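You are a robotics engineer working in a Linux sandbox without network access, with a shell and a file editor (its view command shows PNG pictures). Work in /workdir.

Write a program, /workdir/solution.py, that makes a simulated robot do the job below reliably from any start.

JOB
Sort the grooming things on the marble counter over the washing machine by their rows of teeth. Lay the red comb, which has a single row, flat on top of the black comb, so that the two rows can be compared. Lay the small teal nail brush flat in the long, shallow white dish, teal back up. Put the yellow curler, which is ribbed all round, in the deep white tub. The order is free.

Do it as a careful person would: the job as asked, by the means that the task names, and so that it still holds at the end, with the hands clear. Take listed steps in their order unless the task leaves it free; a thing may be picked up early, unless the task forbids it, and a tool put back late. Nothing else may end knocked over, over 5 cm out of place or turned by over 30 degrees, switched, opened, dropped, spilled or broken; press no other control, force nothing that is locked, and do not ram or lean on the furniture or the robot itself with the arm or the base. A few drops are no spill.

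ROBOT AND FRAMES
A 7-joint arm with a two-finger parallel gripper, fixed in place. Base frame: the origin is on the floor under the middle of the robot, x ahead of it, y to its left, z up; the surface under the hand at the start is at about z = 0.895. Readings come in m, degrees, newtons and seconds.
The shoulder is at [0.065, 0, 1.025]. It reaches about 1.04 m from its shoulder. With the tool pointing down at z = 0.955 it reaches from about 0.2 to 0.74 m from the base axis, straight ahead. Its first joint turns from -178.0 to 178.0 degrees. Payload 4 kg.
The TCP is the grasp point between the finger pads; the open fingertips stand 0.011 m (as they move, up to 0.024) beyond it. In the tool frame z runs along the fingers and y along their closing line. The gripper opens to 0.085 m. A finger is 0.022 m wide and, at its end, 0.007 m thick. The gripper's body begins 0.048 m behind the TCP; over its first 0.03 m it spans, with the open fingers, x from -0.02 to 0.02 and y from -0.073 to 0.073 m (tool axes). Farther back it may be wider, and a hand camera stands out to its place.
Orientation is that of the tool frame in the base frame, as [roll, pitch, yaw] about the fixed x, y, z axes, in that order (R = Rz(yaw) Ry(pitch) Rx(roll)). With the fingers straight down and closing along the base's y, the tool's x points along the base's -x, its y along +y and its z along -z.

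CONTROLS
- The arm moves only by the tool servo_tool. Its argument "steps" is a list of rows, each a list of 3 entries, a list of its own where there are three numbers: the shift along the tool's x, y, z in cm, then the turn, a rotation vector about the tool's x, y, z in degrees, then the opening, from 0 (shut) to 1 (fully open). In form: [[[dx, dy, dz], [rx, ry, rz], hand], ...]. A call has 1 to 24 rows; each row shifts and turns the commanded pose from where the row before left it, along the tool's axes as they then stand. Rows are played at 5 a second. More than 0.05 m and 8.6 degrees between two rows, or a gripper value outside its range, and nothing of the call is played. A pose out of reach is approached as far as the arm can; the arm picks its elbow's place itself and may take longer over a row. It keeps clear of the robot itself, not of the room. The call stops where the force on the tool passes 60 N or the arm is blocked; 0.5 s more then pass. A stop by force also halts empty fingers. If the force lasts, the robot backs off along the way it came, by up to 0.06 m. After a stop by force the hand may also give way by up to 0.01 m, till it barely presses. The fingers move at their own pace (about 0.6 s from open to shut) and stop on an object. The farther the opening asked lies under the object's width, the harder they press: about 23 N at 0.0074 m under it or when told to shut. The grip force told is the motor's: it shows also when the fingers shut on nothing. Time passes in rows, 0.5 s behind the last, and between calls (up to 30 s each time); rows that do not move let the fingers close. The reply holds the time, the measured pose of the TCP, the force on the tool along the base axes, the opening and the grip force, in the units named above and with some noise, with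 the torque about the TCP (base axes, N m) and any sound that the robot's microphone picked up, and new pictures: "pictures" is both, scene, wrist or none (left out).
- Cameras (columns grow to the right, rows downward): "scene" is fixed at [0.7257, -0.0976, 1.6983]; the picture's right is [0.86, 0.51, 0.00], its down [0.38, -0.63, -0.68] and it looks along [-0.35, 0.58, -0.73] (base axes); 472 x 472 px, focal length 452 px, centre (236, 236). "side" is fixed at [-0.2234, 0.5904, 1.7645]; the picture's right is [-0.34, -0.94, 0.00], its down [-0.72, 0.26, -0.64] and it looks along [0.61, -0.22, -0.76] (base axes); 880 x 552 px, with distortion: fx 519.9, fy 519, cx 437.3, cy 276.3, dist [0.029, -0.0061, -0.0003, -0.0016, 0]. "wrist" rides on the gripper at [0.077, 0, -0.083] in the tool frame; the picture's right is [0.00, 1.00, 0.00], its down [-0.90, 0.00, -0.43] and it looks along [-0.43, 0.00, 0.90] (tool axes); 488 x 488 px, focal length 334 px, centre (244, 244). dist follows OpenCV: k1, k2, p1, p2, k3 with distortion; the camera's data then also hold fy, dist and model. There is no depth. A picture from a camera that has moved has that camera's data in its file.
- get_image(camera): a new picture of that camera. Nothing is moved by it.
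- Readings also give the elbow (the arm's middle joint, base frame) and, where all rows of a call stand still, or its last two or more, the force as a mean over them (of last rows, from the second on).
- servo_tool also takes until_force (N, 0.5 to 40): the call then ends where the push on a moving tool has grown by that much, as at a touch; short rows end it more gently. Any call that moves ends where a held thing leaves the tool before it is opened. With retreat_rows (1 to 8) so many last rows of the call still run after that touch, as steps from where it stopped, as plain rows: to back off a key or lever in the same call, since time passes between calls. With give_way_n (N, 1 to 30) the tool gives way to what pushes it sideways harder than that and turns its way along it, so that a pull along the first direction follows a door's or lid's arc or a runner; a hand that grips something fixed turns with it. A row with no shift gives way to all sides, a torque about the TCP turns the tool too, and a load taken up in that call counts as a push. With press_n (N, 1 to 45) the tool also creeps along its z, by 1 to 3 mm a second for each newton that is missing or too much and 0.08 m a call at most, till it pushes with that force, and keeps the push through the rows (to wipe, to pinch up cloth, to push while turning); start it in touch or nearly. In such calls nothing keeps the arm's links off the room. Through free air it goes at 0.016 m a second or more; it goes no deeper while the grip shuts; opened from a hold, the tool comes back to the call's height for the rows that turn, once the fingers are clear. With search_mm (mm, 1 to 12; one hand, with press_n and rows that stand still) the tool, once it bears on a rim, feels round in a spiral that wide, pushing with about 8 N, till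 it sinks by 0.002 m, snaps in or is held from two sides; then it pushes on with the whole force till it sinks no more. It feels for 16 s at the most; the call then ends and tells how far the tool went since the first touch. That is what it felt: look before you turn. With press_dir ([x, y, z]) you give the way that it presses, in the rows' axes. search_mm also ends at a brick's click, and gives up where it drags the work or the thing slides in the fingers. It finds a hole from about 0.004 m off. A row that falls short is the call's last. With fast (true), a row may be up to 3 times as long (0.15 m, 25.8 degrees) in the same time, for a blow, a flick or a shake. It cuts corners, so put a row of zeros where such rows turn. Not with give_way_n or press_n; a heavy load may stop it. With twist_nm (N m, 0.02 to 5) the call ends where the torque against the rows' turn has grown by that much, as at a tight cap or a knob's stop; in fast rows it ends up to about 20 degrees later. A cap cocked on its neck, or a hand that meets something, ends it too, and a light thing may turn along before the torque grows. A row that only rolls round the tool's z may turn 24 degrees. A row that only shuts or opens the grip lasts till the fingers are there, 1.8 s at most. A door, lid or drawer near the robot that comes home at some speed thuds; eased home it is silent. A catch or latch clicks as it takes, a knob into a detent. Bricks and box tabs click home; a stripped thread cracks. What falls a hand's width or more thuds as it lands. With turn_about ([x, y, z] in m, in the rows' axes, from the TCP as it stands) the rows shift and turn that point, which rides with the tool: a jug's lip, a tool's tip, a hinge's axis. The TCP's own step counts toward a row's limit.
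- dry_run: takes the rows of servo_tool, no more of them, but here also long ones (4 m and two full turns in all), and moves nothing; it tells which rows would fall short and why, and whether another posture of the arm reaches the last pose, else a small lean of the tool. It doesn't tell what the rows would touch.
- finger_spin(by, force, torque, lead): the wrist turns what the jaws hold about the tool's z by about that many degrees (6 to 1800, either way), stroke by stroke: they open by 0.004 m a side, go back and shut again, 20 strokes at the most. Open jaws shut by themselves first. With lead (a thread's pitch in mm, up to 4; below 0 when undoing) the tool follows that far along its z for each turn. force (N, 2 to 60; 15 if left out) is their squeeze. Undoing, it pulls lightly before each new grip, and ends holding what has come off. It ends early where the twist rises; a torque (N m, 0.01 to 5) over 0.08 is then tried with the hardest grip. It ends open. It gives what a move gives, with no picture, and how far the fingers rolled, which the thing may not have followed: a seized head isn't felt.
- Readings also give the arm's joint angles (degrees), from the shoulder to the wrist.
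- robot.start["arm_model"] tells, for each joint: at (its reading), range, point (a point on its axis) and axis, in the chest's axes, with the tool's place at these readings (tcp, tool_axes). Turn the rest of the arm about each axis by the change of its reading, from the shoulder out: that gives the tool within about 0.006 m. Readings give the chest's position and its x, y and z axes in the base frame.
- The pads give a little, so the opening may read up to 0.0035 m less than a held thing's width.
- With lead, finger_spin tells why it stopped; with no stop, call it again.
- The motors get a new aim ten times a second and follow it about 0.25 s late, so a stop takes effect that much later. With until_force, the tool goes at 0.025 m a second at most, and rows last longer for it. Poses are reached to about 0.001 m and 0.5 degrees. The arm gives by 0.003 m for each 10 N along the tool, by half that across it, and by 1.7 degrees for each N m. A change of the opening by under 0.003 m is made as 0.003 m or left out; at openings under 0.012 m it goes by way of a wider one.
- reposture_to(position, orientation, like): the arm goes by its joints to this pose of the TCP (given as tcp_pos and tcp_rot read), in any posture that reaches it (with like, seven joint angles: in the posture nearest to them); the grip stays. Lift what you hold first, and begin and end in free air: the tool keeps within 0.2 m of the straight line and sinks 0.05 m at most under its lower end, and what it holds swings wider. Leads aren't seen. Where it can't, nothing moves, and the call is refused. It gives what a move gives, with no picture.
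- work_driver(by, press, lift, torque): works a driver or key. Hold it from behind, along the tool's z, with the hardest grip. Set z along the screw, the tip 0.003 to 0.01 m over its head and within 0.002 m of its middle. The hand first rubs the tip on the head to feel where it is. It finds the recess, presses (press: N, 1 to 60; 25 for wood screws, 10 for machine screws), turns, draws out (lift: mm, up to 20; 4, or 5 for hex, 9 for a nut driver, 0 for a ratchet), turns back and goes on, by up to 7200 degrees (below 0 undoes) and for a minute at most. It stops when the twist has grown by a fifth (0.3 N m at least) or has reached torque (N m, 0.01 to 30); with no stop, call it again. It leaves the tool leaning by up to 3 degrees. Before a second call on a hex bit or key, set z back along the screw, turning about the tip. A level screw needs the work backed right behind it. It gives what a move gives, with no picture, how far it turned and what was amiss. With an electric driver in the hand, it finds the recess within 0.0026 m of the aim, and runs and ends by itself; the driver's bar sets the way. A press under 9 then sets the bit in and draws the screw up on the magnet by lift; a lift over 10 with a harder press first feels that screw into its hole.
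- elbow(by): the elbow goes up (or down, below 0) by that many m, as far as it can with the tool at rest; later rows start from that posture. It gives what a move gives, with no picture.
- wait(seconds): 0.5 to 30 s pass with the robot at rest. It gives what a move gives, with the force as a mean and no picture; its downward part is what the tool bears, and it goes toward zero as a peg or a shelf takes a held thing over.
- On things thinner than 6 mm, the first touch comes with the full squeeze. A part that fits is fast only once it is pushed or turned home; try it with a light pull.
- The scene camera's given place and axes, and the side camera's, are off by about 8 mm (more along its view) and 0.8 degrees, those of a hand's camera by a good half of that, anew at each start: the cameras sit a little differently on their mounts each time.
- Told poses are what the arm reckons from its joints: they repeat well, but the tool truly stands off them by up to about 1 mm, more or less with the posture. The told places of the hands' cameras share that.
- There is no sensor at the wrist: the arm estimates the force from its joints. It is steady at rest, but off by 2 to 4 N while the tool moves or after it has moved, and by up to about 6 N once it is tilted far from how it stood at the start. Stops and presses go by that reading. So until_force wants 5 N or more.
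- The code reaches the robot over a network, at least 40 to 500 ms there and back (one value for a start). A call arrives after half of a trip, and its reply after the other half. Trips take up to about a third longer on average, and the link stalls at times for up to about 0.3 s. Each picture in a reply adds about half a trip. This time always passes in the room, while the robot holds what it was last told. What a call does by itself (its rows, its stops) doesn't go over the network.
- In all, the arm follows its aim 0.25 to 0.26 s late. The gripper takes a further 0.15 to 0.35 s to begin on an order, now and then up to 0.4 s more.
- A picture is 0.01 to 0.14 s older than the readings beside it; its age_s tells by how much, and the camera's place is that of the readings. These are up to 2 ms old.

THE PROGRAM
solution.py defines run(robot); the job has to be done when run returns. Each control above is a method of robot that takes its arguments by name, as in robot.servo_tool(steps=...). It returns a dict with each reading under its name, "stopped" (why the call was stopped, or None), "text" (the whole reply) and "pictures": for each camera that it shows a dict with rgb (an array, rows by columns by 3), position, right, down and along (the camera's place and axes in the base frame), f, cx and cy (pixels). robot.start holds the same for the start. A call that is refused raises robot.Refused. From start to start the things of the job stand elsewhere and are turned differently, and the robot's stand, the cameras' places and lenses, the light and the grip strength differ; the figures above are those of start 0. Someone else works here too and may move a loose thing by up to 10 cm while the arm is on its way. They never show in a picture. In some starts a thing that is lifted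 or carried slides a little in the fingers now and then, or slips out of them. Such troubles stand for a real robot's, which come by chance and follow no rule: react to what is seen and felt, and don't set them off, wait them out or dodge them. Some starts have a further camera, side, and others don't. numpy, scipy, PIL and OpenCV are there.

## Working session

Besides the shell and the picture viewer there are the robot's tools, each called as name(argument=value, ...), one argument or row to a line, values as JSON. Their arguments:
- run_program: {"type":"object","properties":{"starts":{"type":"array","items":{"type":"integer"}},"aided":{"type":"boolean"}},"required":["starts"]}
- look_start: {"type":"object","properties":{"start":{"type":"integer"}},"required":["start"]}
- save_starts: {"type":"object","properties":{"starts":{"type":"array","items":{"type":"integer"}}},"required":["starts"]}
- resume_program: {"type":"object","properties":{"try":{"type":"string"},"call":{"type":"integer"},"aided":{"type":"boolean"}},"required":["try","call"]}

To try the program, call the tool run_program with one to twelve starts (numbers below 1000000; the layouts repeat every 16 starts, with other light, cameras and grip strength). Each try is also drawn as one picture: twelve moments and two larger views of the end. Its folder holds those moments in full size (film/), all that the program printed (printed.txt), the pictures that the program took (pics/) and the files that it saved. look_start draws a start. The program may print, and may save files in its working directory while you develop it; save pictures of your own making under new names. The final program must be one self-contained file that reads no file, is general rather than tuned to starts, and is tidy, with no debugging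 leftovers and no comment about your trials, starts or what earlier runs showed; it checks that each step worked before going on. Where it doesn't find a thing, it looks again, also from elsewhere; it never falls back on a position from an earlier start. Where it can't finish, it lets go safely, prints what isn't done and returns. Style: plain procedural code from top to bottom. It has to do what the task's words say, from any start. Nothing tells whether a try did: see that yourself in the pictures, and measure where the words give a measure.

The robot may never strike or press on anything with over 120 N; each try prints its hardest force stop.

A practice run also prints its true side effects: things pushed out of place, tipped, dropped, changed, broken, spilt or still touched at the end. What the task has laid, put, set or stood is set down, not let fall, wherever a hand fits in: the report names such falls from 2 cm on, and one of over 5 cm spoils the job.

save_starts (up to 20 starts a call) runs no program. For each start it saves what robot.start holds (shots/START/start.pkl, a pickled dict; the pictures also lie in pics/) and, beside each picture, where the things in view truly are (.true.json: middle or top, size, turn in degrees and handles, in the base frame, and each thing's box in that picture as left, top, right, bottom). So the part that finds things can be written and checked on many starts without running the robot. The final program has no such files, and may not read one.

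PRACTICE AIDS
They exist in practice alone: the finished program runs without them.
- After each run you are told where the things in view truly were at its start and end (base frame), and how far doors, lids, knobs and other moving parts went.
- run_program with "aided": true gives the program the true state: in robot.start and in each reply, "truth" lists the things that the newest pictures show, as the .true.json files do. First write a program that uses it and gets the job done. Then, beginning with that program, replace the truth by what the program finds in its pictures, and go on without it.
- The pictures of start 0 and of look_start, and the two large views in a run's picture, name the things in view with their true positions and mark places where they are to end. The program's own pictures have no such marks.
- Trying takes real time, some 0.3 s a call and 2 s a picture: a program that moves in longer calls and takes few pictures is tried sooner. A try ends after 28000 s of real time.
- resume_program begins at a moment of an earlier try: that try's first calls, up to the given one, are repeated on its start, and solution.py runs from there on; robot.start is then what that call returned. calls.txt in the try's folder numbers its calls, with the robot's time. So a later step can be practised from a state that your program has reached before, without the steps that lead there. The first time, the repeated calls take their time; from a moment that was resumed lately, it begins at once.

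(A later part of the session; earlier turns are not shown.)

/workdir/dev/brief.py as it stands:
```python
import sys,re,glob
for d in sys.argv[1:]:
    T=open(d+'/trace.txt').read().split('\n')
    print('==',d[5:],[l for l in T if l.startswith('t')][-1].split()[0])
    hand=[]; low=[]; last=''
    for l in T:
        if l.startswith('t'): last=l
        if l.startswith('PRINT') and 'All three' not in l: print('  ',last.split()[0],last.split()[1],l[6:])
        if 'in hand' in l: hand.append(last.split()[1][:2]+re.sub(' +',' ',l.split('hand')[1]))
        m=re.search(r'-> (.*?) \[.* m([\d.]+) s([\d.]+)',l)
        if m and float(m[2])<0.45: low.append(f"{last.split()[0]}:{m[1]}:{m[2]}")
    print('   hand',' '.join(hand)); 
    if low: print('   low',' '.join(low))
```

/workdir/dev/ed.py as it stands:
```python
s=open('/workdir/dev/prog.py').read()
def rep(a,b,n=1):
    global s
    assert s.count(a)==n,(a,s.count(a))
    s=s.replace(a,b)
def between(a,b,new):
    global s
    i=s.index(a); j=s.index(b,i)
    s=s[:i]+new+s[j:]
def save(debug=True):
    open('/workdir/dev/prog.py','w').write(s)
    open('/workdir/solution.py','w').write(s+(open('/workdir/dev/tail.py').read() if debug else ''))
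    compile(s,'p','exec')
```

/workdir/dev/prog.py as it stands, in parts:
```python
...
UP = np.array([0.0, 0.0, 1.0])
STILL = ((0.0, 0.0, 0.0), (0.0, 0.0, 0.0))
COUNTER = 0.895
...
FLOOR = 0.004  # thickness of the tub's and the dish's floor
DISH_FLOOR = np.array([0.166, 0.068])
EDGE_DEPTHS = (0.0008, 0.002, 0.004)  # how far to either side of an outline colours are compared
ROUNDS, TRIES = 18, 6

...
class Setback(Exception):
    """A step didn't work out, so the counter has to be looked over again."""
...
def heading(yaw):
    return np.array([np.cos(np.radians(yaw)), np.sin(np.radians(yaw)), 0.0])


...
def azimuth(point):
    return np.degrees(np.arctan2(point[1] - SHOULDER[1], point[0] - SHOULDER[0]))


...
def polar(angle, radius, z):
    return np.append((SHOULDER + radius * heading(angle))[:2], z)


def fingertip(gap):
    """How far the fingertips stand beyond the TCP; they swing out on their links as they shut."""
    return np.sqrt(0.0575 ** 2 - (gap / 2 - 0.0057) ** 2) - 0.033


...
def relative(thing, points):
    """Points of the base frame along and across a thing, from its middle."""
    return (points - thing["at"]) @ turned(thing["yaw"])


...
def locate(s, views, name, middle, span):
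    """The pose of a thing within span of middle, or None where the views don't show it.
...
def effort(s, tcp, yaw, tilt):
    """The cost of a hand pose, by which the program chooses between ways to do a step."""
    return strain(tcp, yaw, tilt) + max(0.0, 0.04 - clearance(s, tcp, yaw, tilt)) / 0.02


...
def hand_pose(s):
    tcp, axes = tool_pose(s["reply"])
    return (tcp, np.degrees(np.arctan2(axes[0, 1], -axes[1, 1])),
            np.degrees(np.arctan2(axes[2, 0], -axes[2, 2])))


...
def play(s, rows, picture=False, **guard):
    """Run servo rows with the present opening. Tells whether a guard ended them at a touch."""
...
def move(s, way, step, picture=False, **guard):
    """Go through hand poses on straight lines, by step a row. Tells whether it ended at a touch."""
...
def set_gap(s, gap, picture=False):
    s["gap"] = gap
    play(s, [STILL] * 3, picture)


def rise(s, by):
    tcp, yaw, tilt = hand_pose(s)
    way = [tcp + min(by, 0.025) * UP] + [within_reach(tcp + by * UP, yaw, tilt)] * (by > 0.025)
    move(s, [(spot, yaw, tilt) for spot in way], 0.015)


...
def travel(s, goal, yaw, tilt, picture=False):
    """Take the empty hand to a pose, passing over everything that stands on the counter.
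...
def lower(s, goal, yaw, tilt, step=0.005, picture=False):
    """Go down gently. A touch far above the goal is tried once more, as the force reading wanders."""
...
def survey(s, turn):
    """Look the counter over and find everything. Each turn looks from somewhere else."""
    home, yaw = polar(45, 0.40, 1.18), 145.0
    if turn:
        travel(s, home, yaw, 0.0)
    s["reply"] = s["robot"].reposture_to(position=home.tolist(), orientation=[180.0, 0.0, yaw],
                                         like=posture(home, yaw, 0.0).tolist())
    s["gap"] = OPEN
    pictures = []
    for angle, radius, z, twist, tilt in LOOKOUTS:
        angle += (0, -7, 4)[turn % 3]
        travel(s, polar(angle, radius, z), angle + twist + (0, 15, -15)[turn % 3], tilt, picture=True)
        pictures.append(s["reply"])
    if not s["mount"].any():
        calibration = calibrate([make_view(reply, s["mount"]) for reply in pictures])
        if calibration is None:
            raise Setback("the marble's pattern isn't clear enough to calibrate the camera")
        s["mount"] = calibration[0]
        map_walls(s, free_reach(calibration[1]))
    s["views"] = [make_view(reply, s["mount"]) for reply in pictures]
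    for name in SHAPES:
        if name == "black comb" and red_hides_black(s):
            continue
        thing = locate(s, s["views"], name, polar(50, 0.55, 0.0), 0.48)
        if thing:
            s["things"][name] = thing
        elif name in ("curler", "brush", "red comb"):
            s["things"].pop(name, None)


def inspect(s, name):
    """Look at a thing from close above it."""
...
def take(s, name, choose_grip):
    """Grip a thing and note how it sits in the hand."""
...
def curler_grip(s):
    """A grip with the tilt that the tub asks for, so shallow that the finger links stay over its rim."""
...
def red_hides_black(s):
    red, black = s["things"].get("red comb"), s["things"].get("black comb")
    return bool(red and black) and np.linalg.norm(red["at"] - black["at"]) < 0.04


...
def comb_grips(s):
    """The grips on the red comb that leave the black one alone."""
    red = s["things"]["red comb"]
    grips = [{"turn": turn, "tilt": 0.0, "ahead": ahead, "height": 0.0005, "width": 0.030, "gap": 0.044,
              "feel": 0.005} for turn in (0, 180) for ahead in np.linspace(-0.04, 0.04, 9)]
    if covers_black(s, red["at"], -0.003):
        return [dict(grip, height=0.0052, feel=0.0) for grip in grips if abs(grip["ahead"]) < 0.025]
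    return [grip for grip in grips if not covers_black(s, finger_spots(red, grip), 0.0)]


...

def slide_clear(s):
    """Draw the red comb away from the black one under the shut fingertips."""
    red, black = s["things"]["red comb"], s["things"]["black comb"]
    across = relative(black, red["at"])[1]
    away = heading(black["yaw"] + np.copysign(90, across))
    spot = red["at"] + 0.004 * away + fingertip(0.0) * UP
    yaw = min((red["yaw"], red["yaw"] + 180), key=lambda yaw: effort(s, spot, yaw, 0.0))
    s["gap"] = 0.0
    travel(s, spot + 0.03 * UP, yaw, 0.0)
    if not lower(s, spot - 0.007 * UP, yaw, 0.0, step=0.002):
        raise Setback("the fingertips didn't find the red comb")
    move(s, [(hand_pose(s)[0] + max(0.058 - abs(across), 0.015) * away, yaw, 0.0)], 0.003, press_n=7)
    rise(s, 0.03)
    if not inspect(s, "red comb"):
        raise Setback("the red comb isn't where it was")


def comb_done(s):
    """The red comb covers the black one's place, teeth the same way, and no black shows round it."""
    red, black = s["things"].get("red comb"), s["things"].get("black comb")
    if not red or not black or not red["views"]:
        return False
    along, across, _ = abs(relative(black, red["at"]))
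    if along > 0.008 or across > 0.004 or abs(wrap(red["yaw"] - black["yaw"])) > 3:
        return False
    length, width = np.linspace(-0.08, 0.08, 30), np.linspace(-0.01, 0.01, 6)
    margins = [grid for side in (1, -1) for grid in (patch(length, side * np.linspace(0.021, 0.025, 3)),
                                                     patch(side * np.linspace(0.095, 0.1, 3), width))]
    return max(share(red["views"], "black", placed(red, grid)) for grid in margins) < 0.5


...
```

```bash
cd /workdir; grep -E "comb|PRINT|mount" runs/010_start54/trace.txt | cut -c1-190 | sed 's/  */ /g'
```

```text
mount [0. 0. 0. 0. 0. 0.] free [0.55 0.55 0.55 0.55 0.55 0.55 0.55 0.55 0.55 0.55 0.55 0.55 0.55 0.55
mount [-2. -1.3 7.3 -8.4 -3.9 2.5] free [0.55 0.55 0.55 0.68 0.71 0.71 0.85 0.93 0.95 0.67 0.69 0.71 0.72 0.75
 -> red comb [0.5386 0.2907] yaw-63.8 roll0 m0.63 s4.40 1.6s
 -> black comb [0.5599 0.2976] yaw-69.5 roll0 m0.43 s2.28 1.6s
t300 comb_job>inspect>travel n23 [0.5037 0.2697 1.0091] rel60 tilt0 gap0.0852 J[28 31 -6 72 3 78 58] F[0.7, 0.5, -0.5] PIC6 
 -> red comb [0.5369 0.2902] yaw-63.8 roll0 m0.72 s1.00 0.3s
t303 comb_job>slide_clear>travel n11 [0.5338 0.2894 0.9516] rel85 tilt0 gap0.0000 J[ 25 38 -12 71 8 72 79] F[-1.5, -1.0, -1.3] 
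t307 comb_job>slide_clear>lower n20 [0.533 0.2887 0.9246] rel85 tilt0 gap0.0000 J[ 25 40 -12 73 8 68 79] F[-0.8, -0.5, 1.4] stopped in row 15: the force on the tool changed by as muc
t311 comb_job>slide_clear n13 [0.5035 0.2778 0.9187] rel84 tilt-0 gap0.0000 J[ 25 36 -12 82 8 63 78] F[2.4, -1.2, 6.5] 
t313 comb_job>slide_clear>rise n4 [0.5012 0.2773 0.9451] rel84 tilt0 gap0.0000 J[ 25 34 -13 79 8 68 78] F[-1.4, -1.2, -1.2] 
t316 comb_job>slide_clear>inspect>travel n11 [0.5034 0.2698 1.0087] rel60 tilt-0 gap0.0852 J[27 31 -8 72 4 78 57] F[-1.4, -0.9, -0.4] PIC7 
 -> red comb [0.5339 0.2888] yaw-65.9 roll0 m0.72 s1.00 0.3s
PRINT Setback: there is no room for the fingers beside the red comb
 -> red comb [0.5352 0.2898] yaw-66.0 roll0 m0.58 s4.45 1.6s
t360 comb_job>inspect>travel n14 [0.5016 0.2686 1.0083] rel-0 tilt-0 gap0.0852 J[40 30 14 73 -7 78 6] F[0.5, -0.4, -0.8] PIC14 
 -> red comb [0.5323 0.2892] yaw-66.2 roll0 m0.82 s1.00 0.3s
t365 comb_job>slide_clear>travel n18 [0.5279 0.2875 0.9515] rel82 tilt0 gap0.0000 J[29 37 -4 72 2 71 81] F[-1.6, -0.3, -1.2] 
t370 comb_job>slide_clear>lower n20 [0.5283 0.288 0.925 ] rel82 tilt0 gap0.0000 J[29 38 -4 74 3 67 80] F[0.3, -0.4, 0.3] stopped in row 17: the force on the tool changed by as much 
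t373 comb_job>slide_clear n11 [0.5019 0.2786 0.9186] rel82 tilt0 gap0.0000 J[29 35 -4 82 3 63 79] F[1.9, 0.1, 4.5] 
t375 comb_job>slide_clear>rise n4 [0.5007 0.2781 0.9448] rel82 tilt-0 gap0.0000 J[29 34 -5 79 3 68 79] F[-0.4, -0.4, -1.5] 
t377 comb_job>slide_clear>inspect>travel n8 [0.4979 0.2683 1.0095] rel60 tilt-0 gap0.0848 J[31 30 -1 73 0 77 60] F[-2.3, -0.7, -0.3] PIC15 
 -> red comb [0.5311 0.288 ] yaw-68.3 roll0 m0.74 s1.00 0.3s
PRINT Setback: there is no room for the fingers beside the red comb
 -> red comb [0.5318 0.2885] yaw-68.6 roll0 m0.59 s4.05 1.6s
t424 comb_job>inspect>travel n17 [0.4983 0.2673 1.0082] rel0 tilt0 gap0.0848 J[ 12 34 -35 73 19 79 -15] F[-0.4, -1.0, 0.0] PIC22 
 -> red comb [0.5295 0.2878] yaw-68.6 roll0 m0.81 s1.00 0.2s
t429 comb_job>slide_clear>travel n18 [0.525 0.2859 0.9518] rel80 tilt0 gap0.0000 J[ 7 46 -52 71 35 78 56] F[-1.7, -0.6, -1.5] 
t433 comb_job>slide_clear>lower n20 [0.5262 0.2864 0.9245] rel80 tilt0 gap0.0000 J[ 7 47 -50 74 36 75 55] F[-1.0, -0.4, 0.2] stopped in row 16: the force on the tool changed by as muc
t436 comb_job>slide_clear n10 [0.504 0.2783 0.9224] rel79 tilt-0 gap0.0000 J[ 5 45 -51 80 36 71 52] F[1.0, 1.2, 6.3] 
t438 comb_job>slide_clear>rise n4 [0.5027 0.2768 0.9486] rel79 tilt-0 gap0.0000 J[ 5 43 -52 77 34 76 54] F[-0.9, 0.0, -1.2] 
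t440 comb_job>slide_clear>inspect>travel n8 [0.4946 0.2676 1.0091] rel60 tilt-0 gap0.0852 J[ 6 37 -48 73 27 81 39] F[-1.0, -1.1, -0.9] PIC23 
 -> red comb [0.5091 0.2797] yaw-69.4 roll0 m0.88 s1.00 0.3s
t443 comb_job>take>close_in>travel n6 [0.4987 0.3078 1.0193] rel76 tilt0 gap0.0852 J[ 10 42 -52 65 31 87 54] F[-1.2, -0.2, -0.9] PIC24 
 -> red comb [0.5088 0.279 ] yaw-69.4 roll0 m0.84 s1.00 0.3s
t447 comb_job>take>close_in>lower n12 [0.4983 0.307 0.9682] rel75 tilt0 gap0.0449 J[ 10 43 -51 73 33 78 52] F[-1.8, -0.6, 0.8] PIC25 
 -> red comb [0.509 0.279] yaw-69.4 roll0 m0.90 s1.00 0.3s
t449 comb_job>take>close_in n2 [0.4984 0.307 0.9695] rel76 tilt0 gap0.0449 J[ 10 43 -51 72 33 79 52] F[0.6, -0.5, -0.9] 
t452 comb_job>take>close_in>lower n11 [0.4984 0.3068 0.9247] rel75 tilt-0 gap0.0449 J[ 10 45 -49 77 35 73 50] F[-0.6, -0.2, -0.3] PIC26 
 -> red comb [0.5088 0.2787] yaw-69.3 roll0 m0.85 s0.98 0.3s
t456 comb_job>take>lower n16 [0.4984 0.307 0.9166] rel75 tilt0 gap0.0449 J[ 9 46 -51 78 36 72 49] F[-1.1, 0.1, 1.5] stopped in row 12: the force on the tool changed by as much 
t458 comb_job>take n2 [0.4984 0.307 0.9187] rel76 tilt0 gap0.0449 J[ 9 46 -51 78 36 72 50] F[-0.3, 0.2, -0.2] 
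t460 comb_job>take>set_gap n3 [0.4983 0.3071 0.9186] rel76 tilt0 gap0.0300 J[ 9 46 -51 77 36 73 50] F[-0.6, -0.3, 0.5] PIC27 
t462 comb_job>carry n5 [0.5024 0.3087 0.9463] rel75 tilt0 gap0.0300 J[ 9 45 -51 74 34 77 51] F[-1.8, -1.7, -1.4] PIC28 
 -> black comb [0.5573 0.2952] yaw-69.4 roll0 m0.79 s0.44 0.3s
t465 comb_job>carry n6 [0.5468 0.3234 0.9428] rel77 tilt-0 gap0.0300 J[ 13 50 -49 62 36 81 55] F[-1.6, -1.1, -0.3] 
t466 comb_job>set_down>lower n4 [0.5473 0.323 0.9285] rel77 tilt0 gap0.0000 J[ 12 51 -49 64 36 79 55] F[-0.1, -1.4, -0.8] stopped in row 4: the held thing left the tool; the commande
PRINT Setback: the red comb slipped out of the fingers
 -> red comb [0.5581 0.2962] yaw-67.6 roll0 m0.85 s4.19 1.8s
PRINT All three things are in their places.
```

```bash
cd /workdir; grep -h "comb_job>take>lower" runs/008*/trace.txt runs/009*/trace.txt | cut -c1-90 | sed 's/  */ /g'; grep -h -A1 "comb_job>carry.*PIC" runs/008*/trace.txt runs/009*/trace.txt | grep black
```

```text
t139 comb_job>take>lower n12 [0.3504 0.3899 0.9169] rel67 tilt-0 gap0.0444 J[ 31 36 -37 
t134 comb_job>take>lower n16 [0.3599 0.3485 0.917 ] rel27 tilt0 gap0.0445 J[ 43 28 -10 9
t172 comb_job>take>lower n15 [0.1019 0.3464 0.9172] rel20 tilt-0 gap0.0437 J[ 72 16 -14 1
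t142 comb_job>take>lower n16 [0.3096 0.4332 0.9172] rel-2 tilt-0 gap0.0447 J[ 49 34 -18 
t152 comb_job>take>lower n16 [0.2506 0.2657 0.9169] rel84 tilt0 gap0.0439 J[ 8 23 -59 11
t153 comb_job>take>lower n15 [0.4136 0.2322 0.916 ] rel-13 tilt-0 gap0.0449 J[ 24 24 -13 
t169 comb_job>take>lower n15 [0.3308 0.2594 0.9169] rel83 tilt0 gap0.0439 J[ 35 19 -11 11
t243 comb_job>take>lower n15 [0.3318 0.2617 0.9167] rel85 tilt0 gap0.0449 J[ 39 19 -5 11
t318 comb_job>take>lower n15 [0.5238 0.3166 0.9201] rel82 tilt0 gap0.0445 J[ 10 49 -50 7
t391 comb_job>take>lower n15 [0.5124 0.3203 0.9205] rel85 tilt0 gap0.0439 J[ 27 40 -14 7
t267 comb_job>take>lower n15 [0.3674 0.362 0.9171] rel163 tilt0 gap0.0444 J[ 11 54 -77 
t166 comb_job>take>lower n15 [0.3523 0.3355 0.917 ] rel-50 tilt0 gap0.0445 J[ 53 26 6 
t243 comb_job>take>lower n15 [0.4751 0.3704 0.9168] rel26 tilt0 gap0.0447 J[44 39 5 74 -3
    -> black comb [0.5459 0.254 ] yaw11.9 roll0 m0.57 s0.68 0.3s
    -> black comb [0.5311 0.3265] yaw-101.4 roll0 m0.82 s0.68 0.4s
    -> black comb [0.4225 0.317 ] yaw-11.4 roll0 m0.78 s0.33 0.3s
    -> black comb [0.4575 0.3837] yaw-61.4 roll0 m0.72 s0.63 0.3s
    -> black comb [0.4826 0.3401] yaw22.6 roll0 m0.81 s0.45 0.3s
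    -> black comb [0.4964 0.1884] yaw-110.1 roll0 m0.82 s0.63 0.3s
    -> black comb [0.5604 0.2965] yaw-69.4 roll0 m0.79 s0.42 0.3s
    -> black comb [0.4399 0.2853] yaw-143.5 roll0 m0.80 s0.67 0.3s
    -> black comb [0.6167 0.345 ] yaw-18.9 roll0 m0.49 s0.56 0.3s
```

```bash
cd /workdir/dev; cat > /tmp/e.py <<'E'
import sys; sys.path.insert(0,'/workdir/dev')
from ed import *
between("def slide_clear(","def comb_done(",'''def slide_clear(s):
    """Make room between the combs: the shut fingertips skim over the black one and nudge the red one
    off it, then press on the red one and draw it away."""
    red, black = s["things"]["red comb"], s["things"]["black comb"]
    across = relative(black, red["at"])[1]
    away = heading(black["yaw"] + np.copysign(90, across))
    over = np.append(red["at"][:2], COUNTER + SKIM + fingertip(0.0))
    start, press = over - 0.027 * away, over + max(0.033 - abs(across), 0.0) * away
    yaw = min((red["yaw"], red["yaw"] + 180), key=lambda yaw: effort(s, start, yaw, 0.0))
    s["gap"] = 0.0
    travel(s, start + 0.02 * UP, yaw, 0.0)
    if lower(s, start, yaw, 0.0, step=0.002):
        rise(s, 0.003)
    move(s, [(press, yaw, 0.0)], 0.004)
    lower(s, press - 0.011 * UP, yaw, 0.0, step=0.001)
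    move(s, [(hand_pose(s)[0] + 0.025 * away, yaw, 0.0)], 0.003, press_n=7)
    rise(s, 0.03)
    if not inspect(s, "red comb"):
        raise Setback("the red comb isn't where it was")


''')
rep("height=0.0052,","height=SKIM,")
rep('''DISH_FLOOR =''','''SKIM = 0.0055  # a height at which the fingertips miss a comb on the counter but meet one on top of it
DISH_FLOOR =''')
rep('''        if name == "black comb" and red_hides_black(s):
            continue
        thing = locate(s, s["views"], name, polar(50, 0.55, 0.0), 0.48)
''','''        if name == "black comb" and name in s["things"] and "red comb" in s["things"] and on_black(s):
            continue
        thing = locate(s, s["views"], name, polar(50, 0.55, 0.0), 0.48)
''') if False else None
save()
E
python3 /tmp/e.py
```

```text
(no output)
```

resume_program(
  try="009_start54",
  call=72,
)

```text
start 54: the program ran to its end; ended at 390 s after 37 calls; force stops 0; side effects: none; picture: runs/011_start54/film.png
truly, at the start (base frame, m): comb middle [0.342, 0.244, 0.897], turned -53.0 degrees; comb middle [0.559, 0.297, 0.897], turned -69.0 degrees; bench nail brush middle [0.182, 0.431, 0.911], turned -31.0 degrees; wax disc dish top [0.238, 0.521, 0.899], turned 151.0 degrees; hair curler middle [0.44, 0.13, 0.925], turned -103.0 degrees; white plastic tub top [0.727, 0.405, 0.899], turned -45.0 degrees; wax disc dish middle [0.238, 0.521, 0.901], turned 151.0 degrees; washing machine power key middle [0.111, 0.425, 0.768], slid to -0.0 (shut 0.0, open 0.004); washing machine half load key middle [0.139, 0.396, 0.768], slid to -0.0 (shut 0.0, open 0.004); cotton wool ball middle [0.355, 0.459, 0.902]
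truly, at the end (base frame, m): comb middle [0.559, 0.297, 0.901], turned -70.0 degrees; comb middle [0.559, 0.297, 0.897], turned -69.0 degrees; bench nail brush middle [0.238, 0.521, 0.915], turned -29.0 degrees; wax disc dish top [0.238, 0.521, 0.899], turned 151.0 degrees; hair curler middle [0.718, 0.395, 0.929], turned -107.0 degrees; white plastic tub top [0.727, 0.405, 0.899], turned -45.0 degrees; cotton wool ball middle [0.355, 0.459, 0.902]; white plastic tub middle [0.727, 0.405, 0.934], turned -45.0 degrees; washing machine programme dial middle [0.304, 0.225, 0.757], turned to 0.0 degrees (shut 0.0, open 270.0); wax disc dish middle [0.238, 0.521, 0.901], turned 151.0 degrees; hair curler middle [0.756, 0.434, 0.929], turned -45.0 degrees
truly, parts that move: washing machine power key slides from 0 (shut) to 4 (open) mm: -0 at the start, -0 to -0 on the way, -0 at the end; washing machine half load key slides from 0 (shut) to 4 (open) mm: -0 at the start, -0 to -0 on the way, -0 at the end; washing machine programme dial turns from 0 (shut) to 270 (open) degrees: 0 at the start, 0 to 0 on the way, 0 at the end; right woven basket lid turns from 0 (shut) to 92 (open) degrees: -0 at the start, -0 to -0 on the way, -0 at the end
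All three things are in their places.
```

```bash
cd /workdir; grep -E "comb|PRINT" runs/011_start54/trace.txt | cut -c1-190 | sed 's/  */ /g' | head -22
```

```text
 -> red comb [0.5387 0.2908] yaw-63.8 roll0 m0.64 s4.40 1.6s
 -> black comb [0.5599 0.2972] yaw-69.6 roll0 m0.48 s2.27 1.6s
t300 comb_job>inspect>travel n23 [0.5041 0.2708 1.0089] rel60 tilt0 gap0.0852 J[28 31 -6 72 3 78 58] F[-1.5, 0.6, -0.3] PIC6 
 -> red comb [0.537 0.2902] yaw-63.8 roll0 m0.72 s1.00 0.3s
t304 comb_job>slide_clear>travel n13 [0.5626 0.2995 0.9454] rel85 tilt-0 gap0.0000 J[ 25 43 -11 63 8 75 80] F[-1.4, -2.0, -1.3] 
t307 comb_job>slide_clear>lower n12 [0.5623 0.2997 0.9236] rel85 tilt0 gap0.0000 J[ 25 44 -11 65 8 72 80] F[-1.1, -1.0, -0.2] 
t310 comb_job>slide_clear n11 [0.528 0.2872 0.9255] rel85 tilt0 gap0.0000 J[ 26 39 -10 74 7 67 80] F[0.6, -0.4, 0.5] 
t313 comb_job>slide_clear>lower n13 [0.528 0.2875 0.9226] rel85 tilt0 gap0.0000 J[ 26 39 -10 75 7 67 80] F[-0.4, -0.5, 1.5] stopped in row 8: the force on the tool changed by as much
t316 comb_job>slide_clear n10 [0.5075 0.28 0.9223] rel84 tilt-0 gap0.0000 J[ 26 36 -10 80 7 64 78] F[1.9, -0.6, 6.3] 
t318 comb_job>slide_clear>rise n4 [0.505 0.2793 0.9478] rel84 tilt-0 gap0.0000 J[ 26 35 -11 77 7 69 79] F[-0.9, -1.3, -1.0] 
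t321 comb_job>slide_clear>inspect>travel n11 [0.5023 0.2695 1.0084] rel60 tilt-0 gap0.0852 J[28 30 -6 72 3 77 58] F[-0.4, -2.1, -0.7] PIC7 
 -> red comb [0.5045 0.2789] yaw-65.8 roll0 m0.86 s1.00 0.3s
t324 comb_job>take>close_in>travel n7 [0.4969 0.2965 1.0201] rel80 tilt-0 gap0.0852 J[ 28 32 -12 69 6 80 75] F[-1.1, -0.7, -1.1] PIC8 
 -> red comb [0.5051 0.2788] yaw-65.9 roll0 m0.83 s1.00 0.3s
t328 comb_job>take>close_in>lower n12 [0.4962 0.2976 0.969 ] rel80 tilt0 gap0.0445 J[ 27 34 -12 75 7 72 75] F[-1.2, -1.1, -0.3] PIC9 
 -> red comb [0.5048 0.2782] yaw-65.9 roll0 m0.89 s1.00 0.3s
t330 comb_job>take>close_in n2 [0.4968 0.2969 0.9689] rel80 tilt0 gap0.0445 J[ 27 34 -12 75 7 72 75] F[-1.1, -0.6, -0.4] 
t332 comb_job>take>close_in>lower n10 [0.4966 0.2962 0.9239] rel80 tilt-0 gap0.0445 J[ 28 36 -10 80 7 65 74] F[-0.4, -0.5, 0.4] PIC10 
 -> red comb [0.5046 0.2781] yaw-65.9 roll0 m0.78 s1.00 0.3s
t337 comb_job>take>lower n15 [0.4969 0.296 0.9167] rel80 tilt-0 gap0.0445 J[ 28 36 -10 80 7 64 74] F[-0.7, -0.5, 0.4] stopped in row 13: the force on the tool changed by as much 
t338 comb_job>take n2 [0.4969 0.2966 0.9185] rel80 tilt-0 gap0.0445 J[ 28 36 -10 80 7 64 75] F[-0.8, 0.2, -0.7] 
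t340 comb_job>take>set_gap n3 [0.4969 0.2965 0.9185] rel80 tilt0 gap0.0300 J[ 28 36 -11 80 7 64 75] F[-1.7, 1.1, -0.4] PIC11 
```

```bash
cd /workdir; cat > dev/hack1.py <<'E'

_n = [0]
_cd0 = comb_done
def comb_done(s):
    r = _cd0(s); _n[0] += 1
    return r and _n[0] > 2
_cj0 = comb_job
_first = [True]
_sv0 = survey
def survey(s, turn):
    _sv0(s, turn)
    if turn == 0:
        s['things']['black comb'] = dict(s['things']['red comb'], views=[])
E
cat dev/prog.py dev/tail.py dev/hack1.py > solution.py; tail -3 runs/011_start54/calls.txt
```

```text
107 380.5 s servo_tool
108 384.4 s servo_tool
109 389.1 s servo_tool
```

resume_program(
  try="011_start54",
  call=108,
)

```text
start 54: the program ran to its end; ended at 581 s after 54 calls; force stops 0; side effects: none; picture: runs/012_start54/film.png
truly, at the start (base frame, m): comb middle [0.342, 0.244, 0.897], turned -53.0 degrees; comb middle [0.559, 0.297, 0.897], turned -69.0 degrees; bench nail brush middle [0.182, 0.431, 0.911], turned -31.0 degrees; wax disc dish top [0.238, 0.521, 0.899], turned 151.0 degrees; hair curler middle [0.44, 0.13, 0.925], turned -103.0 degrees; white plastic tub top [0.727, 0.405, 0.899], turned -45.0 degrees; wax disc dish middle [0.238, 0.521, 0.901], turned 151.0 degrees; washing machine power key middle [0.111, 0.425, 0.768], slid to -0.0 (shut 0.0, open 0.004); washing machine half load key middle [0.139, 0.396, 0.768], slid to -0.0 (shut 0.0, open 0.004); cotton wool ball middle [0.355, 0.459, 0.902]
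truly, at the end (base frame, m): comb middle [0.559, 0.297, 0.901], turned -69.0 degrees; comb middle [0.559, 0.297, 0.897], turned -69.0 degrees; bench nail brush middle [0.238, 0.521, 0.915], turned -29.0 degrees; wax disc dish top [0.238, 0.521, 0.899], turned 151.0 degrees; hair curler middle [0.718, 0.395, 0.929], turned -107.0 degrees; white plastic tub top [0.727, 0.405, 0.899], turned -45.0 degrees; cotton wool ball middle [0.355, 0.459, 0.902]; wax disc dish middle [0.238, 0.521, 0.901], turned 151.0 degrees; washing machine programme dial middle [0.304, 0.225, 0.757], turned to 0.0 degrees (shut 0.0, open 270.0); white plastic tub middle [0.727, 0.405, 0.934], turned -45.0 degrees; light blue cleaning cloth middle [0.436, 0.746, 1.171], its own corners [[0.411, 0.754, 1.155], [0.486, 0.695, 1.157], [0.528, 0.758, 1.155], [0.348, 0.837, 1.158]], 41% lying open
truly, parts that move: washing machine power key slides from 0 (shut) to 4 (open) mm: -0 at the start, -0 to -0 on the way, -0 at the end; washing machine half load key slides from 0 (shut) to 4 (open) mm: -0 at the start, -0 to -0 on the way, -0 at the end; washing machine programme dial turns from 0 (shut) to 270 (open) degrees: 0 at the start, 0 to 0 on the way, 0 at the end; right woven basket lid turns from 0 (shut) to 92 (open) degrees: -0 at the start, -0 to -0 on the way, -0 at the end
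Setback: the red comb slipped out of the fingers
All three things are in their places.
```

```bash
cd /workdir; grep -E "comb|PRINT" runs/012_start54/trace.txt | grep -v close_in | cut -c1-170 | sed 's/  */ /g' | head -60
```

```text
 -> red comb [0.5617 0.298 ] yaw-69.7 roll0 m0.84 s4.16 1.6s
 -> black comb None 1.7s
t430 comb_job>inspect>travel n23 [0.5265 0.2773 1.0097] rel60 tilt-0 gap0.0852 J[27 34 -7 66 4 80 57] F[-1.2, -0.3, -1.2] PIC6 
 -> red comb [0.5603 0.2983] yaw-70.2 roll0 m0.75 s1.00 0.3s
 -> red comb [0.5604 0.2966] yaw-70.2 roll0 m0.74 s1.00 0.3s
 -> red comb [0.5596 0.2967] yaw-69.6 roll0 m0.73 s1.00 0.3s
 -> red comb [0.5606 0.2963] yaw-70.5 roll0 m0.64 s1.00 0.3s
t445 comb_job>take>set_gap n3 [0.5527 0.3156 0.9237] rel78 tilt-0 gap0.0300 J[ 27 44 -11 65 8 72 72] F[-0.7, -0.3, -1.0] PIC10 
t447 comb_job>carry n7 [0.5272 0.3063 0.9494] rel77 tilt-0 gap0.0112 J[ 28 38 -10 70 7 72 72] F[-2.5, -0.6, -0.5] PIC11 stopped in row 4: the held thing left the to
PRINT Setback: the red comb slipped out of the fingers
 -> red comb [0.5267 0.2856] yaw-69.1 roll0 m0.80 s4.47 1.8s
t492 comb_job>inspect>travel n14 [0.4922 0.265 1.0092] rel-0 tilt0 gap0.0848 J[40 29 14 76 -7 76 5] F[-0.5, -0.6, -0.1] PIC18 
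 -> red comb [0.5257 0.2854] yaw-69.0 roll0 m0.79 s1.00 0.3s
t497 comb_job>slide_clear>travel n20 [0.5508 0.2946 0.9452] rel80 tilt-0 gap0.0000 J[29 40 -4 66 3 73 78] F[-0.2, -1.6, -1.3] 
t500 comb_job>slide_clear>lower n12 [0.5508 0.295 0.9234] rel80 tilt-0 gap0.0000 J[30 41 -3 69 2 70 79] F[-1.8, -0.1, -0.4] 
t503 comb_job>slide_clear n8 [0.5259 0.2847 0.9252] rel80 tilt0 gap0.0000 J[29 38 -4 75 2 67 78] F[-2.0, -0.4, -0.7] 
t506 comb_job>slide_clear>lower n13 [0.5259 0.2857 0.9226] rel79 tilt0 gap0.0000 J[29 38 -4 75 2 67 78] F[-1.4, -0.4, -0.1] stopped in row 7: the force on the tool chan
t508 comb_job>slide_clear n10 [0.505 0.2773 0.9226] rel79 tilt0 gap0.0000 J[30 35 -4 81 2 63 77] F[1.6, 0.3, 6.6] 
t510 comb_job>slide_clear>rise n4 [0.5022 0.2764 0.9475] rel79 tilt-0 gap0.0000 J[30 34 -4 79 2 68 77] F[-0.4, -0.2, -1.1] 
t513 comb_job>slide_clear>inspect>travel n8 [0.4914 0.2649 1.0092] rel60 tilt-0 gap0.0852 J[31 29 -1 75 0 76 60] F[-0.5, -0.4, -0.4] PIC19 
 -> red comb [0.5058 0.2781] yaw-69.3 roll0 m0.87 s1.00 0.3s
 -> red comb [0.5057 0.2773] yaw-69.4 roll0 m0.82 s1.00 0.3s
 -> red comb [0.5056 0.2774] yaw-69.3 roll0 m0.90 s1.00 0.3s
 -> red comb [0.5053 0.2766] yaw-69.4 roll0 m0.84 s0.95 0.3s
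t529 comb_job>take>lower n15 [0.4951 0.3062 0.9166] rel75 tilt0 gap0.0439 J[32 37 -4 79 3 64 74] F[-1.4, -1.0, -0.3] stopped in row 13: the force on the tool changed by
t530 comb_job>take n2 [0.4946 0.3056 0.9188] rel75 tilt0 gap0.0439 J[32 36 -4 79 3 64 74] F[-0.3, -0.7, -1.1] 
t532 comb_job>take>set_gap n3 [0.4946 0.3056 0.9187] rel75 tilt0 gap0.0300 J[32 36 -4 79 3 64 74] F[-0.3, -0.6, -1.2] PIC23 
t534 comb_job>carry n5 [0.5038 0.3095 0.9465] rel76 tilt0 gap0.0300 J[32 36 -5 74 3 70 74] F[-1.3, -0.7, -1.3] PIC24 
 -> black comb [0.5595 0.2967] yaw-69.5 roll0 m0.82 s0.44 0.3s
t537 comb_job>carry n6 [0.549 0.3242 0.9429] rel77 tilt0 gap0.0300 J[31 43 -4 63 3 75 75] F[-0.9, -0.2, -2.5] 
t539 comb_job>set_down>lower n4 [0.5491 0.3256 0.9284] rel76 tilt0 gap0.0300 J[31 43 -4 64 3 73 75] F[-0.2, -0.2, -0.6] 
t542 comb_job>set_down>lower n14 [0.5497 0.326 0.9224] rel77 tilt0 gap0.0300 J[31 44 -4 64 3 72 75] F[-0.7, 0.1, 0.3] stopped in row 13: the force on the tool changed 
t545 comb_job>set_down>release>set_gap n3 [0.5491 0.3254 0.9228] rel77 tilt0 gap0.0380 J[31 44 -4 65 3 72 75] F[-0.3, 0.0, -1.1] 
t547 comb_job>set_down>release>rise n7 [0.5493 0.3259 1.0028] rel77 tilt0 gap0.0380 J[31 41 -5 55 3 84 75] F[-1.7, -0.9, -1.3] 
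t549 comb_job>inspect>travel n6 [0.5251 0.2757 1.0163] rel60 tilt-0 gap0.0852 J[30 33 -1 66 1 81 60] F[-1.1, -0.4, -1.2] PIC25 
 -> red comb [0.5603 0.2982] yaw-69.6 roll0 m0.75 s1.00 0.3s
 -> red comb [0.5613 0.2985] yaw-69.4 roll0 m0.85 s3.78 1.8s
PRINT All three things are in their places.
```

```bash
cd /workdir; sed -i 's/ROUNDS, TRIES = 18, 6/ROUNDS, TRIES = 24, 10/' dev/prog.py; cat > dev/hack2.py <<'E'

_did = set()
def _topple(s, name, grip, roll, z):
    take(s, name, grip)
    rise(s, z)
    play(s, [((0, 0, 0), (np.sign(roll) * 7.5, 0, 0))] * int(abs(roll) / 7.5) + [STILL])
    s['held'] = None
    set_gap(s, 0.07)
    play(s, [((0, 0, -1.5), (-np.sign(roll) * 7.5, 0, 0))] * int(abs(roll) / 7.5) + [STILL])
    raise Setback('TEST toppled ' + name)
_cj0, _bj0 = curler_job, brush_job
def curler_job(s):
    if 'c' not in _did:
        _did.add('c')
        g = dict(curler_grip(s), tilt=0.0, height=0.04, ahead=0.0)
        g['turn'] = azimuth(s['things']['curler']['at']) + 180 - 30
        g['turn'] -= 150
        _topple(s, 'curler', lambda s: g, 45, 0.012)
    return _cj0(s)
def brush_job(s):
    if 'b' not in _did:
        _did.add('b')
        _topple(s, 'brush', brush_grip, 53, 0.035)
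    return _bj0(s)
E
cat dev/prog.py dev/tail.py dev/hack2.py > solution.py
```

```text
(no output)
```

run_program(
  starts=[49,52,57],
)

```text
start 49: the program ran to its end; ended at 285 s after 90 calls; force stops 0; side effects: none; picture: runs/013_start49/film.png
truly, at the start (base frame, m): comb middle [0.361, 0.349, 0.897], turned -103.0 degrees; comb middle [0.533, 0.327, 0.897], turned -101.0 degrees; bench nail brush middle [0.246, 0.441, 0.911], turned 70.0 degrees; wax disc dish top [0.199, 0.621, 0.899], turned -45.0 degrees; hair curler middle [0.436, 0.265, 0.925], turned -37.0 degrees; white plastic tub top [0.707, 0.481, 0.899], turned -45.0 degrees; wax disc dish middle [0.199, 0.621, 0.901], turned -45.0 degrees; washing machine half load key middle [0.139, 0.396, 0.768], slid to -0.0 (shut 0.0, open 0.004)
truly, at the end (base frame, m): comb middle [0.533, 0.33, 0.901], turned -101.0 degrees; comb middle [0.533, 0.327, 0.897], turned -101.0 degrees; bench nail brush middle [0.199, 0.622, 0.915], turned -46.0 degrees; wax disc dish top [0.199, 0.621, 0.899], turned -45.0 degrees; hair curler middle [0.696, 0.471, 0.929], turned -30.0 degrees; white plastic tub top [0.707, 0.481, 0.899], turned -45.0 degrees; cotton wool ball middle [0.355, 0.459, 0.902]; washing machine programme dial middle [0.304, 0.225, 0.757], turned to 0.0 degrees (shut 0.0, open 270.0); white plastic tub middle [0.707, 0.481, 0.934], turned -45.0 degrees
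truly, parts that move: washing machine half load key slides from 0 (shut) to 4 (open) mm: -0 at the start, -0 to -0 on the way, -0 at the end; washing machine programme dial turns from 0 (shut) to 270 (open) degrees: 0 at the start, 0 to 0 on the way, 0 at the end; right woven basket lid turns from 0 (shut) to 92 (open) degrees: -0 at the start, -0 to -0 on the way, -0 at the end; towel radiator return valve turns from 0 (shut) to 180 (open) degrees: 180 at the start, 180 to 180 on the way, 180 at the end; washing machine door turns from 0 (shut) to 125 (open) degrees: 0 at the start, 0 to 0 on the way, 0 at the end
Setback: TEST toppled curler
Setback: the brush no longer lies as it did
All three things are in their places.

start 52: the program ran to its end; ended at 471 s after 136 calls; force stops 0; side effects: none; picture: runs/013_start52/film.png
truly, at the start (base frame, m): comb middle [0.229, 0.286, 0.897], turned 138.0 degrees; comb middle [0.482, 0.34, 0.897], turned 22.0 degrees; bench nail brush middle [0.204, 0.48, 0.911], turned -17.0 degrees; wax disc dish top [0.13, 0.619, 0.899], turned -45.0 degrees; hair curler middle [0.34, 0.265, 0.925], turned 71.0 degrees; white plastic tub top [0.638, 0.48, 0.899], turned -45.0 degrees; cotton wool ball middle [0.319, 0.424, 0.902]; light blue cleaning cloth middle [0.4, 0.71, 1.171], its own corners [[0.376, 0.718, 1.155], [0.451, 0.659, 1.157], [0.492, 0.723, 1.155], [0.313, 0.802, 1.158]], 41% lying open; white plastic tub middle [0.638, 0.48, 0.934], turned -45.0 degrees
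truly, at the end (base frame, m): comb middle [0.489, 0.343, 0.901], turned 22.0 degrees; comb middle [0.482, 0.34, 0.897], turned 22.0 degrees; bench nail brush middle [0.128, 0.62, 0.915], turned 135.0 degrees; wax disc dish top [0.13, 0.62, 0.899], turned -45.0 degrees; hair curler middle [0.627, 0.47, 0.929], turned 99.0 degrees; white plastic tub top [0.638, 0.48, 0.899], turned -45.0 degrees; cotton wool ball middle [0.322, 0.421, 0.902]; white plastic tub middle [0.638, 0.48, 0.934], turned -45.0 degrees; hair curler middle [0.666, 0.508, 0.929], turned -45.0 degrees; washing machine programme dial middle [0.269, 0.19, 0.757], turned to 0.0 degrees (shut 0.0, open 270.0); light blue cleaning cloth middle [0.4, 0.71, 1.171], its own corners [[0.376, 0.718, 1.155], [0.451, 0.659, 1.157], [0.492, 0.723, 1.155], [0.313, 0.802, 1.158]], 41% lying open; towel radiator return valve middle [0.637, 0.624, 1.3], turned to 180.0 degrees (shut 0.0, open 180.0); right woven basket lid middle [0.41, 0.733, 1.15], turned to -0.0 degrees (shut 0.0, open 92.0)
truly, parts that move: washing machine programme dial turns from 0 (shut) to 270 (open) degrees: 0 at the start, 0 to 0 on the way, 0 at the end; right woven basket lid turns from 0 (shut) to 92 (open) degrees: -0 at the start, -0 to -0 on the way, -0 at the end; towel radiator return valve turns from 0 (shut) to 180 (open) degrees: 180 at the start, 180 to 180 on the way, 180 at the end; washing machine door turns from 0 (shut) to 125 (open) degrees: 0 at the start, 0 to 0 on the way, 0 at the end
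Setback: TEST toppled curler
Setback: TEST toppled brush
All three things are in their places.

start 57: the program ran to its end; ended at 839 s after 230 calls; force stops 0; side effects: none; picture: runs/013_start57/film.png
truly, at the start (base frame, m): comb middle [0.279, 0.389, 0.897], turned -120.0 degrees; comb middle [0.564, 0.369, 0.897], turned 115.0 degrees; bench nail brush middle [0.225, 0.552, 0.911], turned 122.0 degrees; wax disc dish top [0.32, 0.626, 0.899], turned -50.0 degrees; hair curler middle [0.477, 0.466, 0.925], turned -145.0 degrees; white plastic tub top [0.759, 0.5, 0.899], turned -45.0 degrees; cotton wool ball middle [0.39, 0.494, 0.902]; washing machine half load key middle [0.175, 0.432, 0.768], slid to -0.0 (shut 0.0, open 0.004); washing machine power key middle [0.147, 0.46, 0.768], slid to -0.0 (shut 0.0, open 0.004); wax disc dish middle [0.32, 0.626, 0.901], turned -50.0 degrees
truly, at the end (base frame, m): comb middle [0.564, 0.372, 0.901], turned 114.0 degrees; comb middle [0.564, 0.369, 0.897], turned 115.0 degrees; bench nail brush middle [0.325, 0.622, 0.915], turned 130.0 degrees; wax disc dish top [0.32, 0.626, 0.899], turned -50.0 degrees; hair curler middle [0.52, 0.553, 0.925], turned -133.0 degrees; white plastic tub top [0.759, 0.5, 0.899], turned -45.0 degrees; cotton wool ball middle [0.39, 0.494, 0.902]; washing machine programme dial middle [0.34, 0.261, 0.757], turned to 0.0 degrees (shut 0.0, open 270.0); wax disc dish middle [0.32, 0.626, 0.901], turned -50.0 degrees
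truly, parts that move: washing machine half load key slides from 0 (shut) to 4 (open) mm: -0 at the start, -0 to -0 on the way, -0 at the end; washing machine power key slides from 0 (shut) to 4 (open) mm: -0 at the start, -0 to -0 on the way, -0 at the end; washing machine programme dial turns from 0 (shut) to 270 (open) degrees: 0 at the start, 0 to 0 on the way, 0 at the end; towel radiator return valve turns from 0 (shut) to 180 (open) degrees: 180 at the start, 180 to 180 on the way, 180 at the end; right woven basket lid turns from 0 (shut) to 92 (open) degrees: -0 at the start, -0 to -0 on the way, -0 at the end; washing machine door turns from 0 (shut) to 125 (open) degrees: 0 at the start, 0 to 0 on the way, 0 at the end
Setback: the curler no longer lies as it did
Setback: the arm fell short of its aim
Setback: the curler no longer lies as it did
Setback: the curler no longer lies as it did
Setback: the curler no longer lies as it did
Setback: the curler no longer lies as it did
Setback: the curler no longer lies as it did
Setback: the curler no longer lies as it did
Setback: the curler no longer lies as it did
Setback: the curler no longer lies as it did
Setback: the curler no longer lies as it did
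Setback: TEST toppled brush
Not done: the curler in the tub
```

```bash
cd /workdir; grep -E "curler|PRINT|mount" runs/013_start57/trace.txt | grep -v purple | cut -c1-170 | sed 's/  */ /g' | head -50; python3 dev/brief.py runs/013_start49 runs/013_start52
```

```text
mount [0. 0. 0. 0. 0. 0.] free [0.55 0.55 0.55 0.55 0.55 0.55 0.55 0.55 0.55 0.55 0.55 0.55 0.55 0.55
mount [-4.2 0.1 0.3 3.3 4.1 -3.6] free [0.55 0.55 0.58 0.71 0.79 0.77 0.81 0.97 0.98 0.7 0.74 0.76 0.77 0.79
 -> curler [0.4783 0.4658] yaw0.0 roll0 m0.66 s4.52 0.8s
t38 curler_job>_topple>take>close_in>travel n18 [0.4786 0.4661 1.0593] rel-0 tilt0 gap0.0851 J[ 46 50 -8 28 6 103 -2] F[2.0, 1.0, -0.9] PIC6 
 -> curler [0.4776 0.4654] yaw0.0 roll0 m0.61 s1.00 0.1s
t41 curler_job>_topple>take>close_in>lower n12 [0.478 0.4661 1.0076] rel-0 tilt0 gap0.0598 J[45 48 -9 41 6 92 -3] F[2.3, 2.4, 1.5] PIC7 
 -> curler [0.5208 0.5526] yaw0.0 roll0 m0.74 s0.67 0.1s
t42 curler_job>_topple>take>close_in>travel n2 [0.4774 0.465 1.0201] rel-0 tilt0 gap0.0851 J[45 48 -9 39 6 94 -3] F[1.1, 0.3, 0.9] 
t45 curler_job>_topple>take>close_in>travel n7 [0.4695 0.4916 1.0578] rel-2 tilt-0 gap0.0851 J[ 49 55 -8 17 7 108 -3] F[1.5, -0.2, 1.8] PIC8 
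 -> curler None 0.2s
PRINT Setback: the curler no longer lies as it did
PRINT Setback: the arm fell short of its aim
 -> curler [0.52 0.552] yaw0.0 roll0 m0.61 s3.19 0.7s
t86 curler_job>curler_job>inspect_tub>travel n15 [0.6293 0.4041 1.0747] rel10 tilt40 gap0.0598 J[ 32 28 1 77 -15 36 23] F[-0.2, 1.7, 2.7] 
t93 curler_job>curler_job>inspect_tub>travel n17 [0.7498 0.4904 1.0754] rel10 tilt40 gap0.0598 J[ 33 53 4 30 -13 58 16] F[1.4, 0.7, 2.6] PIC15 
 -> curler None 0.1s
t97 curler_job>curler_job>take>close_in>travel n17 [0.4765 0.4894 1.0639] rel51 tilt37 gap0.0851 J[ 21 36 -25 67 -20 62 68] F[1.8, -0.2, 2.0] 
t101 curler_job>curler_job>take>close_in>travel n10 [0.5215 0.5431 1.0633] rel51 tilt37 gap0.0851 J[ 28 47 -22 47 -16 69 63] F[0.9, -0.2, 1.5] PIC16 
 -> curler None 0.1s
PRINT Setback: the curler no longer lies as it did
 -> curler [0.5206 0.5525] yaw0.0 roll0 m0.62 s3.06 0.8s
t145 curler_job>curler_job>inspect_tub>travel n18 [0.6282 0.4036 1.0746] rel10 tilt40 gap0.0598 J[ 7 34 -43 76 27 38 -6] F[2.5, -0.5, 2.7] 
t152 curler_job>curler_job>inspect_tub>travel n18 [0.7511 0.49 1.0722] rel10 tilt40 gap0.0598 J[ 24 58 -38 28 29 60 5] F[1.7, 0.2, 3.1] PIC23 
 -> curler None 0.1s
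t156 curler_job>curler_job>take>close_in>travel n16 [0.4778 0.4911 1.0644] rel60 tilt37 gap0.0851 J[ 9 54 -71 57 22 72 52] F[1.3, -0.1, -0.7] 
t160 curler_job>curler_job>take>close_in>travel n10 [0.5235 0.5446 1.0643] rel60 tilt37 gap0.0851 J[ 22 61 -66 32 24 82 57] F[1.7, 2.0, 1.2] PIC24 
 -> curler None 0.1s
PRINT Setback: the curler no longer lies as it did
 -> curler [0.5202 0.5521] yaw0.0 roll0 m0.61 s3.00 0.7s
t202 curler_job>curler_job>inspect_tub>travel n15 [0.6289 0.4035 1.0738] rel10 tilt40 gap0.0598 J[ 22 29 -16 77 1 35 11] F[2.3, 2.3, 0.8] 
t209 curler_job>curler_job>inspect_tub>travel n17 [0.7501 0.4901 1.075 ] rel9 tilt40 gap0.0598 J[ 29 54 -13 29 3 58 11] F[1.8, -0.8, 3.4] PIC31 
 -> curler None 0.1s
t213 curler_job>curler_job>take>close_in>travel n16 [0.4764 0.4901 1.0639] rel50 tilt36 gap0.0851 J[ 14 40 -43 66 -3 60 57] F[2.6, 0.5, 0.7] 
t217 curler_job>curler_job>take>close_in>travel n10 [0.5217 0.5446 1.0618] rel50 tilt36 gap0.0851 J[ 23 50 -39 45 0 70 55] F[3.1, -2.3, 0.1] PIC32 
 -> curler None 0.1s
PRINT Setback: the curler no longer lies as it did
 -> curler [0.5203 0.552 ] yaw0.0 roll0 m0.61 s3.14 0.6s
t258 curler_job>curler_job>inspect_tub>travel n15 [0.6286 0.4044 1.0745] rel10 tilt40 gap0.0598 J[ 31 28 -1 77 -14 36 22] F[1.1, 0.8, 1.3] 
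t266 curler_job>curler_job>inspect_tub>travel n17 [0.7503 0.4907 1.0728] rel10 tilt40 gap0.0598 J[ 33 54 3 30 -12 58 16] F[1.5, -0.5, 1.4] PIC39 
 -> curler None 0.1s
t270 curler_job>curler_job>take>close_in>travel n17 [0.4776 0.4908 1.0649] rel60 tilt37 gap0.0851 J[ 21 41 -27 58 -18 71 74] F[1.7, -0.5, -0.5] 
t274 curler_job>curler_job>take>close_in>travel n9 [0.5232 0.5442 1.0635] rel60 tilt37 gap0.0851 J[ 29 53 -24 33 -15 82 69] F[1.8, 0.5, 2.4] PIC40 
 -> curler None 0.1s
PRINT Setback: the curler no longer lies as it did
 -> curler [0.5201 0.5525] yaw0.0 roll0 m0.61 s3.02 0.8s
t316 curler_job>curler_job>inspect_tub>travel n18 [0.629 0.4029 1.0732] rel10 tilt40 gap0.0598 J[ 8 34 -40 76 25 38 -5] F[1.7, -2.5, 1.9] 
t323 curler_job>curler_job>inspect_tub>travel n17 [0.7514 0.4893 1.074 ] rel10 tilt40 gap0.0598 J[ 25 57 -36 28 27 60 5] F[2.5, -1.8, 2.2] PIC47 
 -> curler None 0.1s
t328 curler_job>curler_job>take>close_in>travel n17 [0.4777 0.4903 1.0631] rel61 tilt36 gap0.0851 J[ 10 53 -69 56 21 72 53] F[0.6, 0.3, 0.7] 
t332 curler_job>curler_job>take>close_in>travel n10 [0.5236 0.5446 1.0634] rel60 tilt36 gap0.0851 J[ 23 60 -64 31 23 84 57] F[2.0, -1.2, 1.1] PIC48 
== 013_start49 t285
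   t52 curler_job>_topple Setback: TEST toppled curler
   t145 brush_job>_topple>take>close_in>lower Setback: the brush no longer lies as it did
   hand cu [-0.9 1. 2. ] cu [-0.2 -0.7 -2.3] cu [ 0.8 -1. -0.8] cu [-0.1 -1.1 -1. ] br [-0.9 0.9 1.2] br [ 0.5 0.7 -1.1] co [ 1. -0.6 -0.7] co [ 1.7 -0. -0.2]
   low t145:brush:0.38
== 013_start52 t470
   t63 curler_job>_topple Setback: TEST toppled curler
   t193 brush_job>_topple Setback: TEST toppled brush
   hand cu [ 0.9 -0.5 0.4] cu [-0.9 1.6 3.6] cu [-2.1 2.8 3.9] cu [-1.4 -0.5 -3. ] br [-0. -0.5 2.1] br [ 0.3 0.2 -0.8] br [-2.1 0.6 -0.4] br [-2.4 1.4 -1.3] br [-1.2 1.9 -1.9] br [ 1.6 -0.1 0.9] co [ 2.6 -0.8 -1.2] co [-3.1 2.3 -0.4]
   low t289:brush:0.43
```

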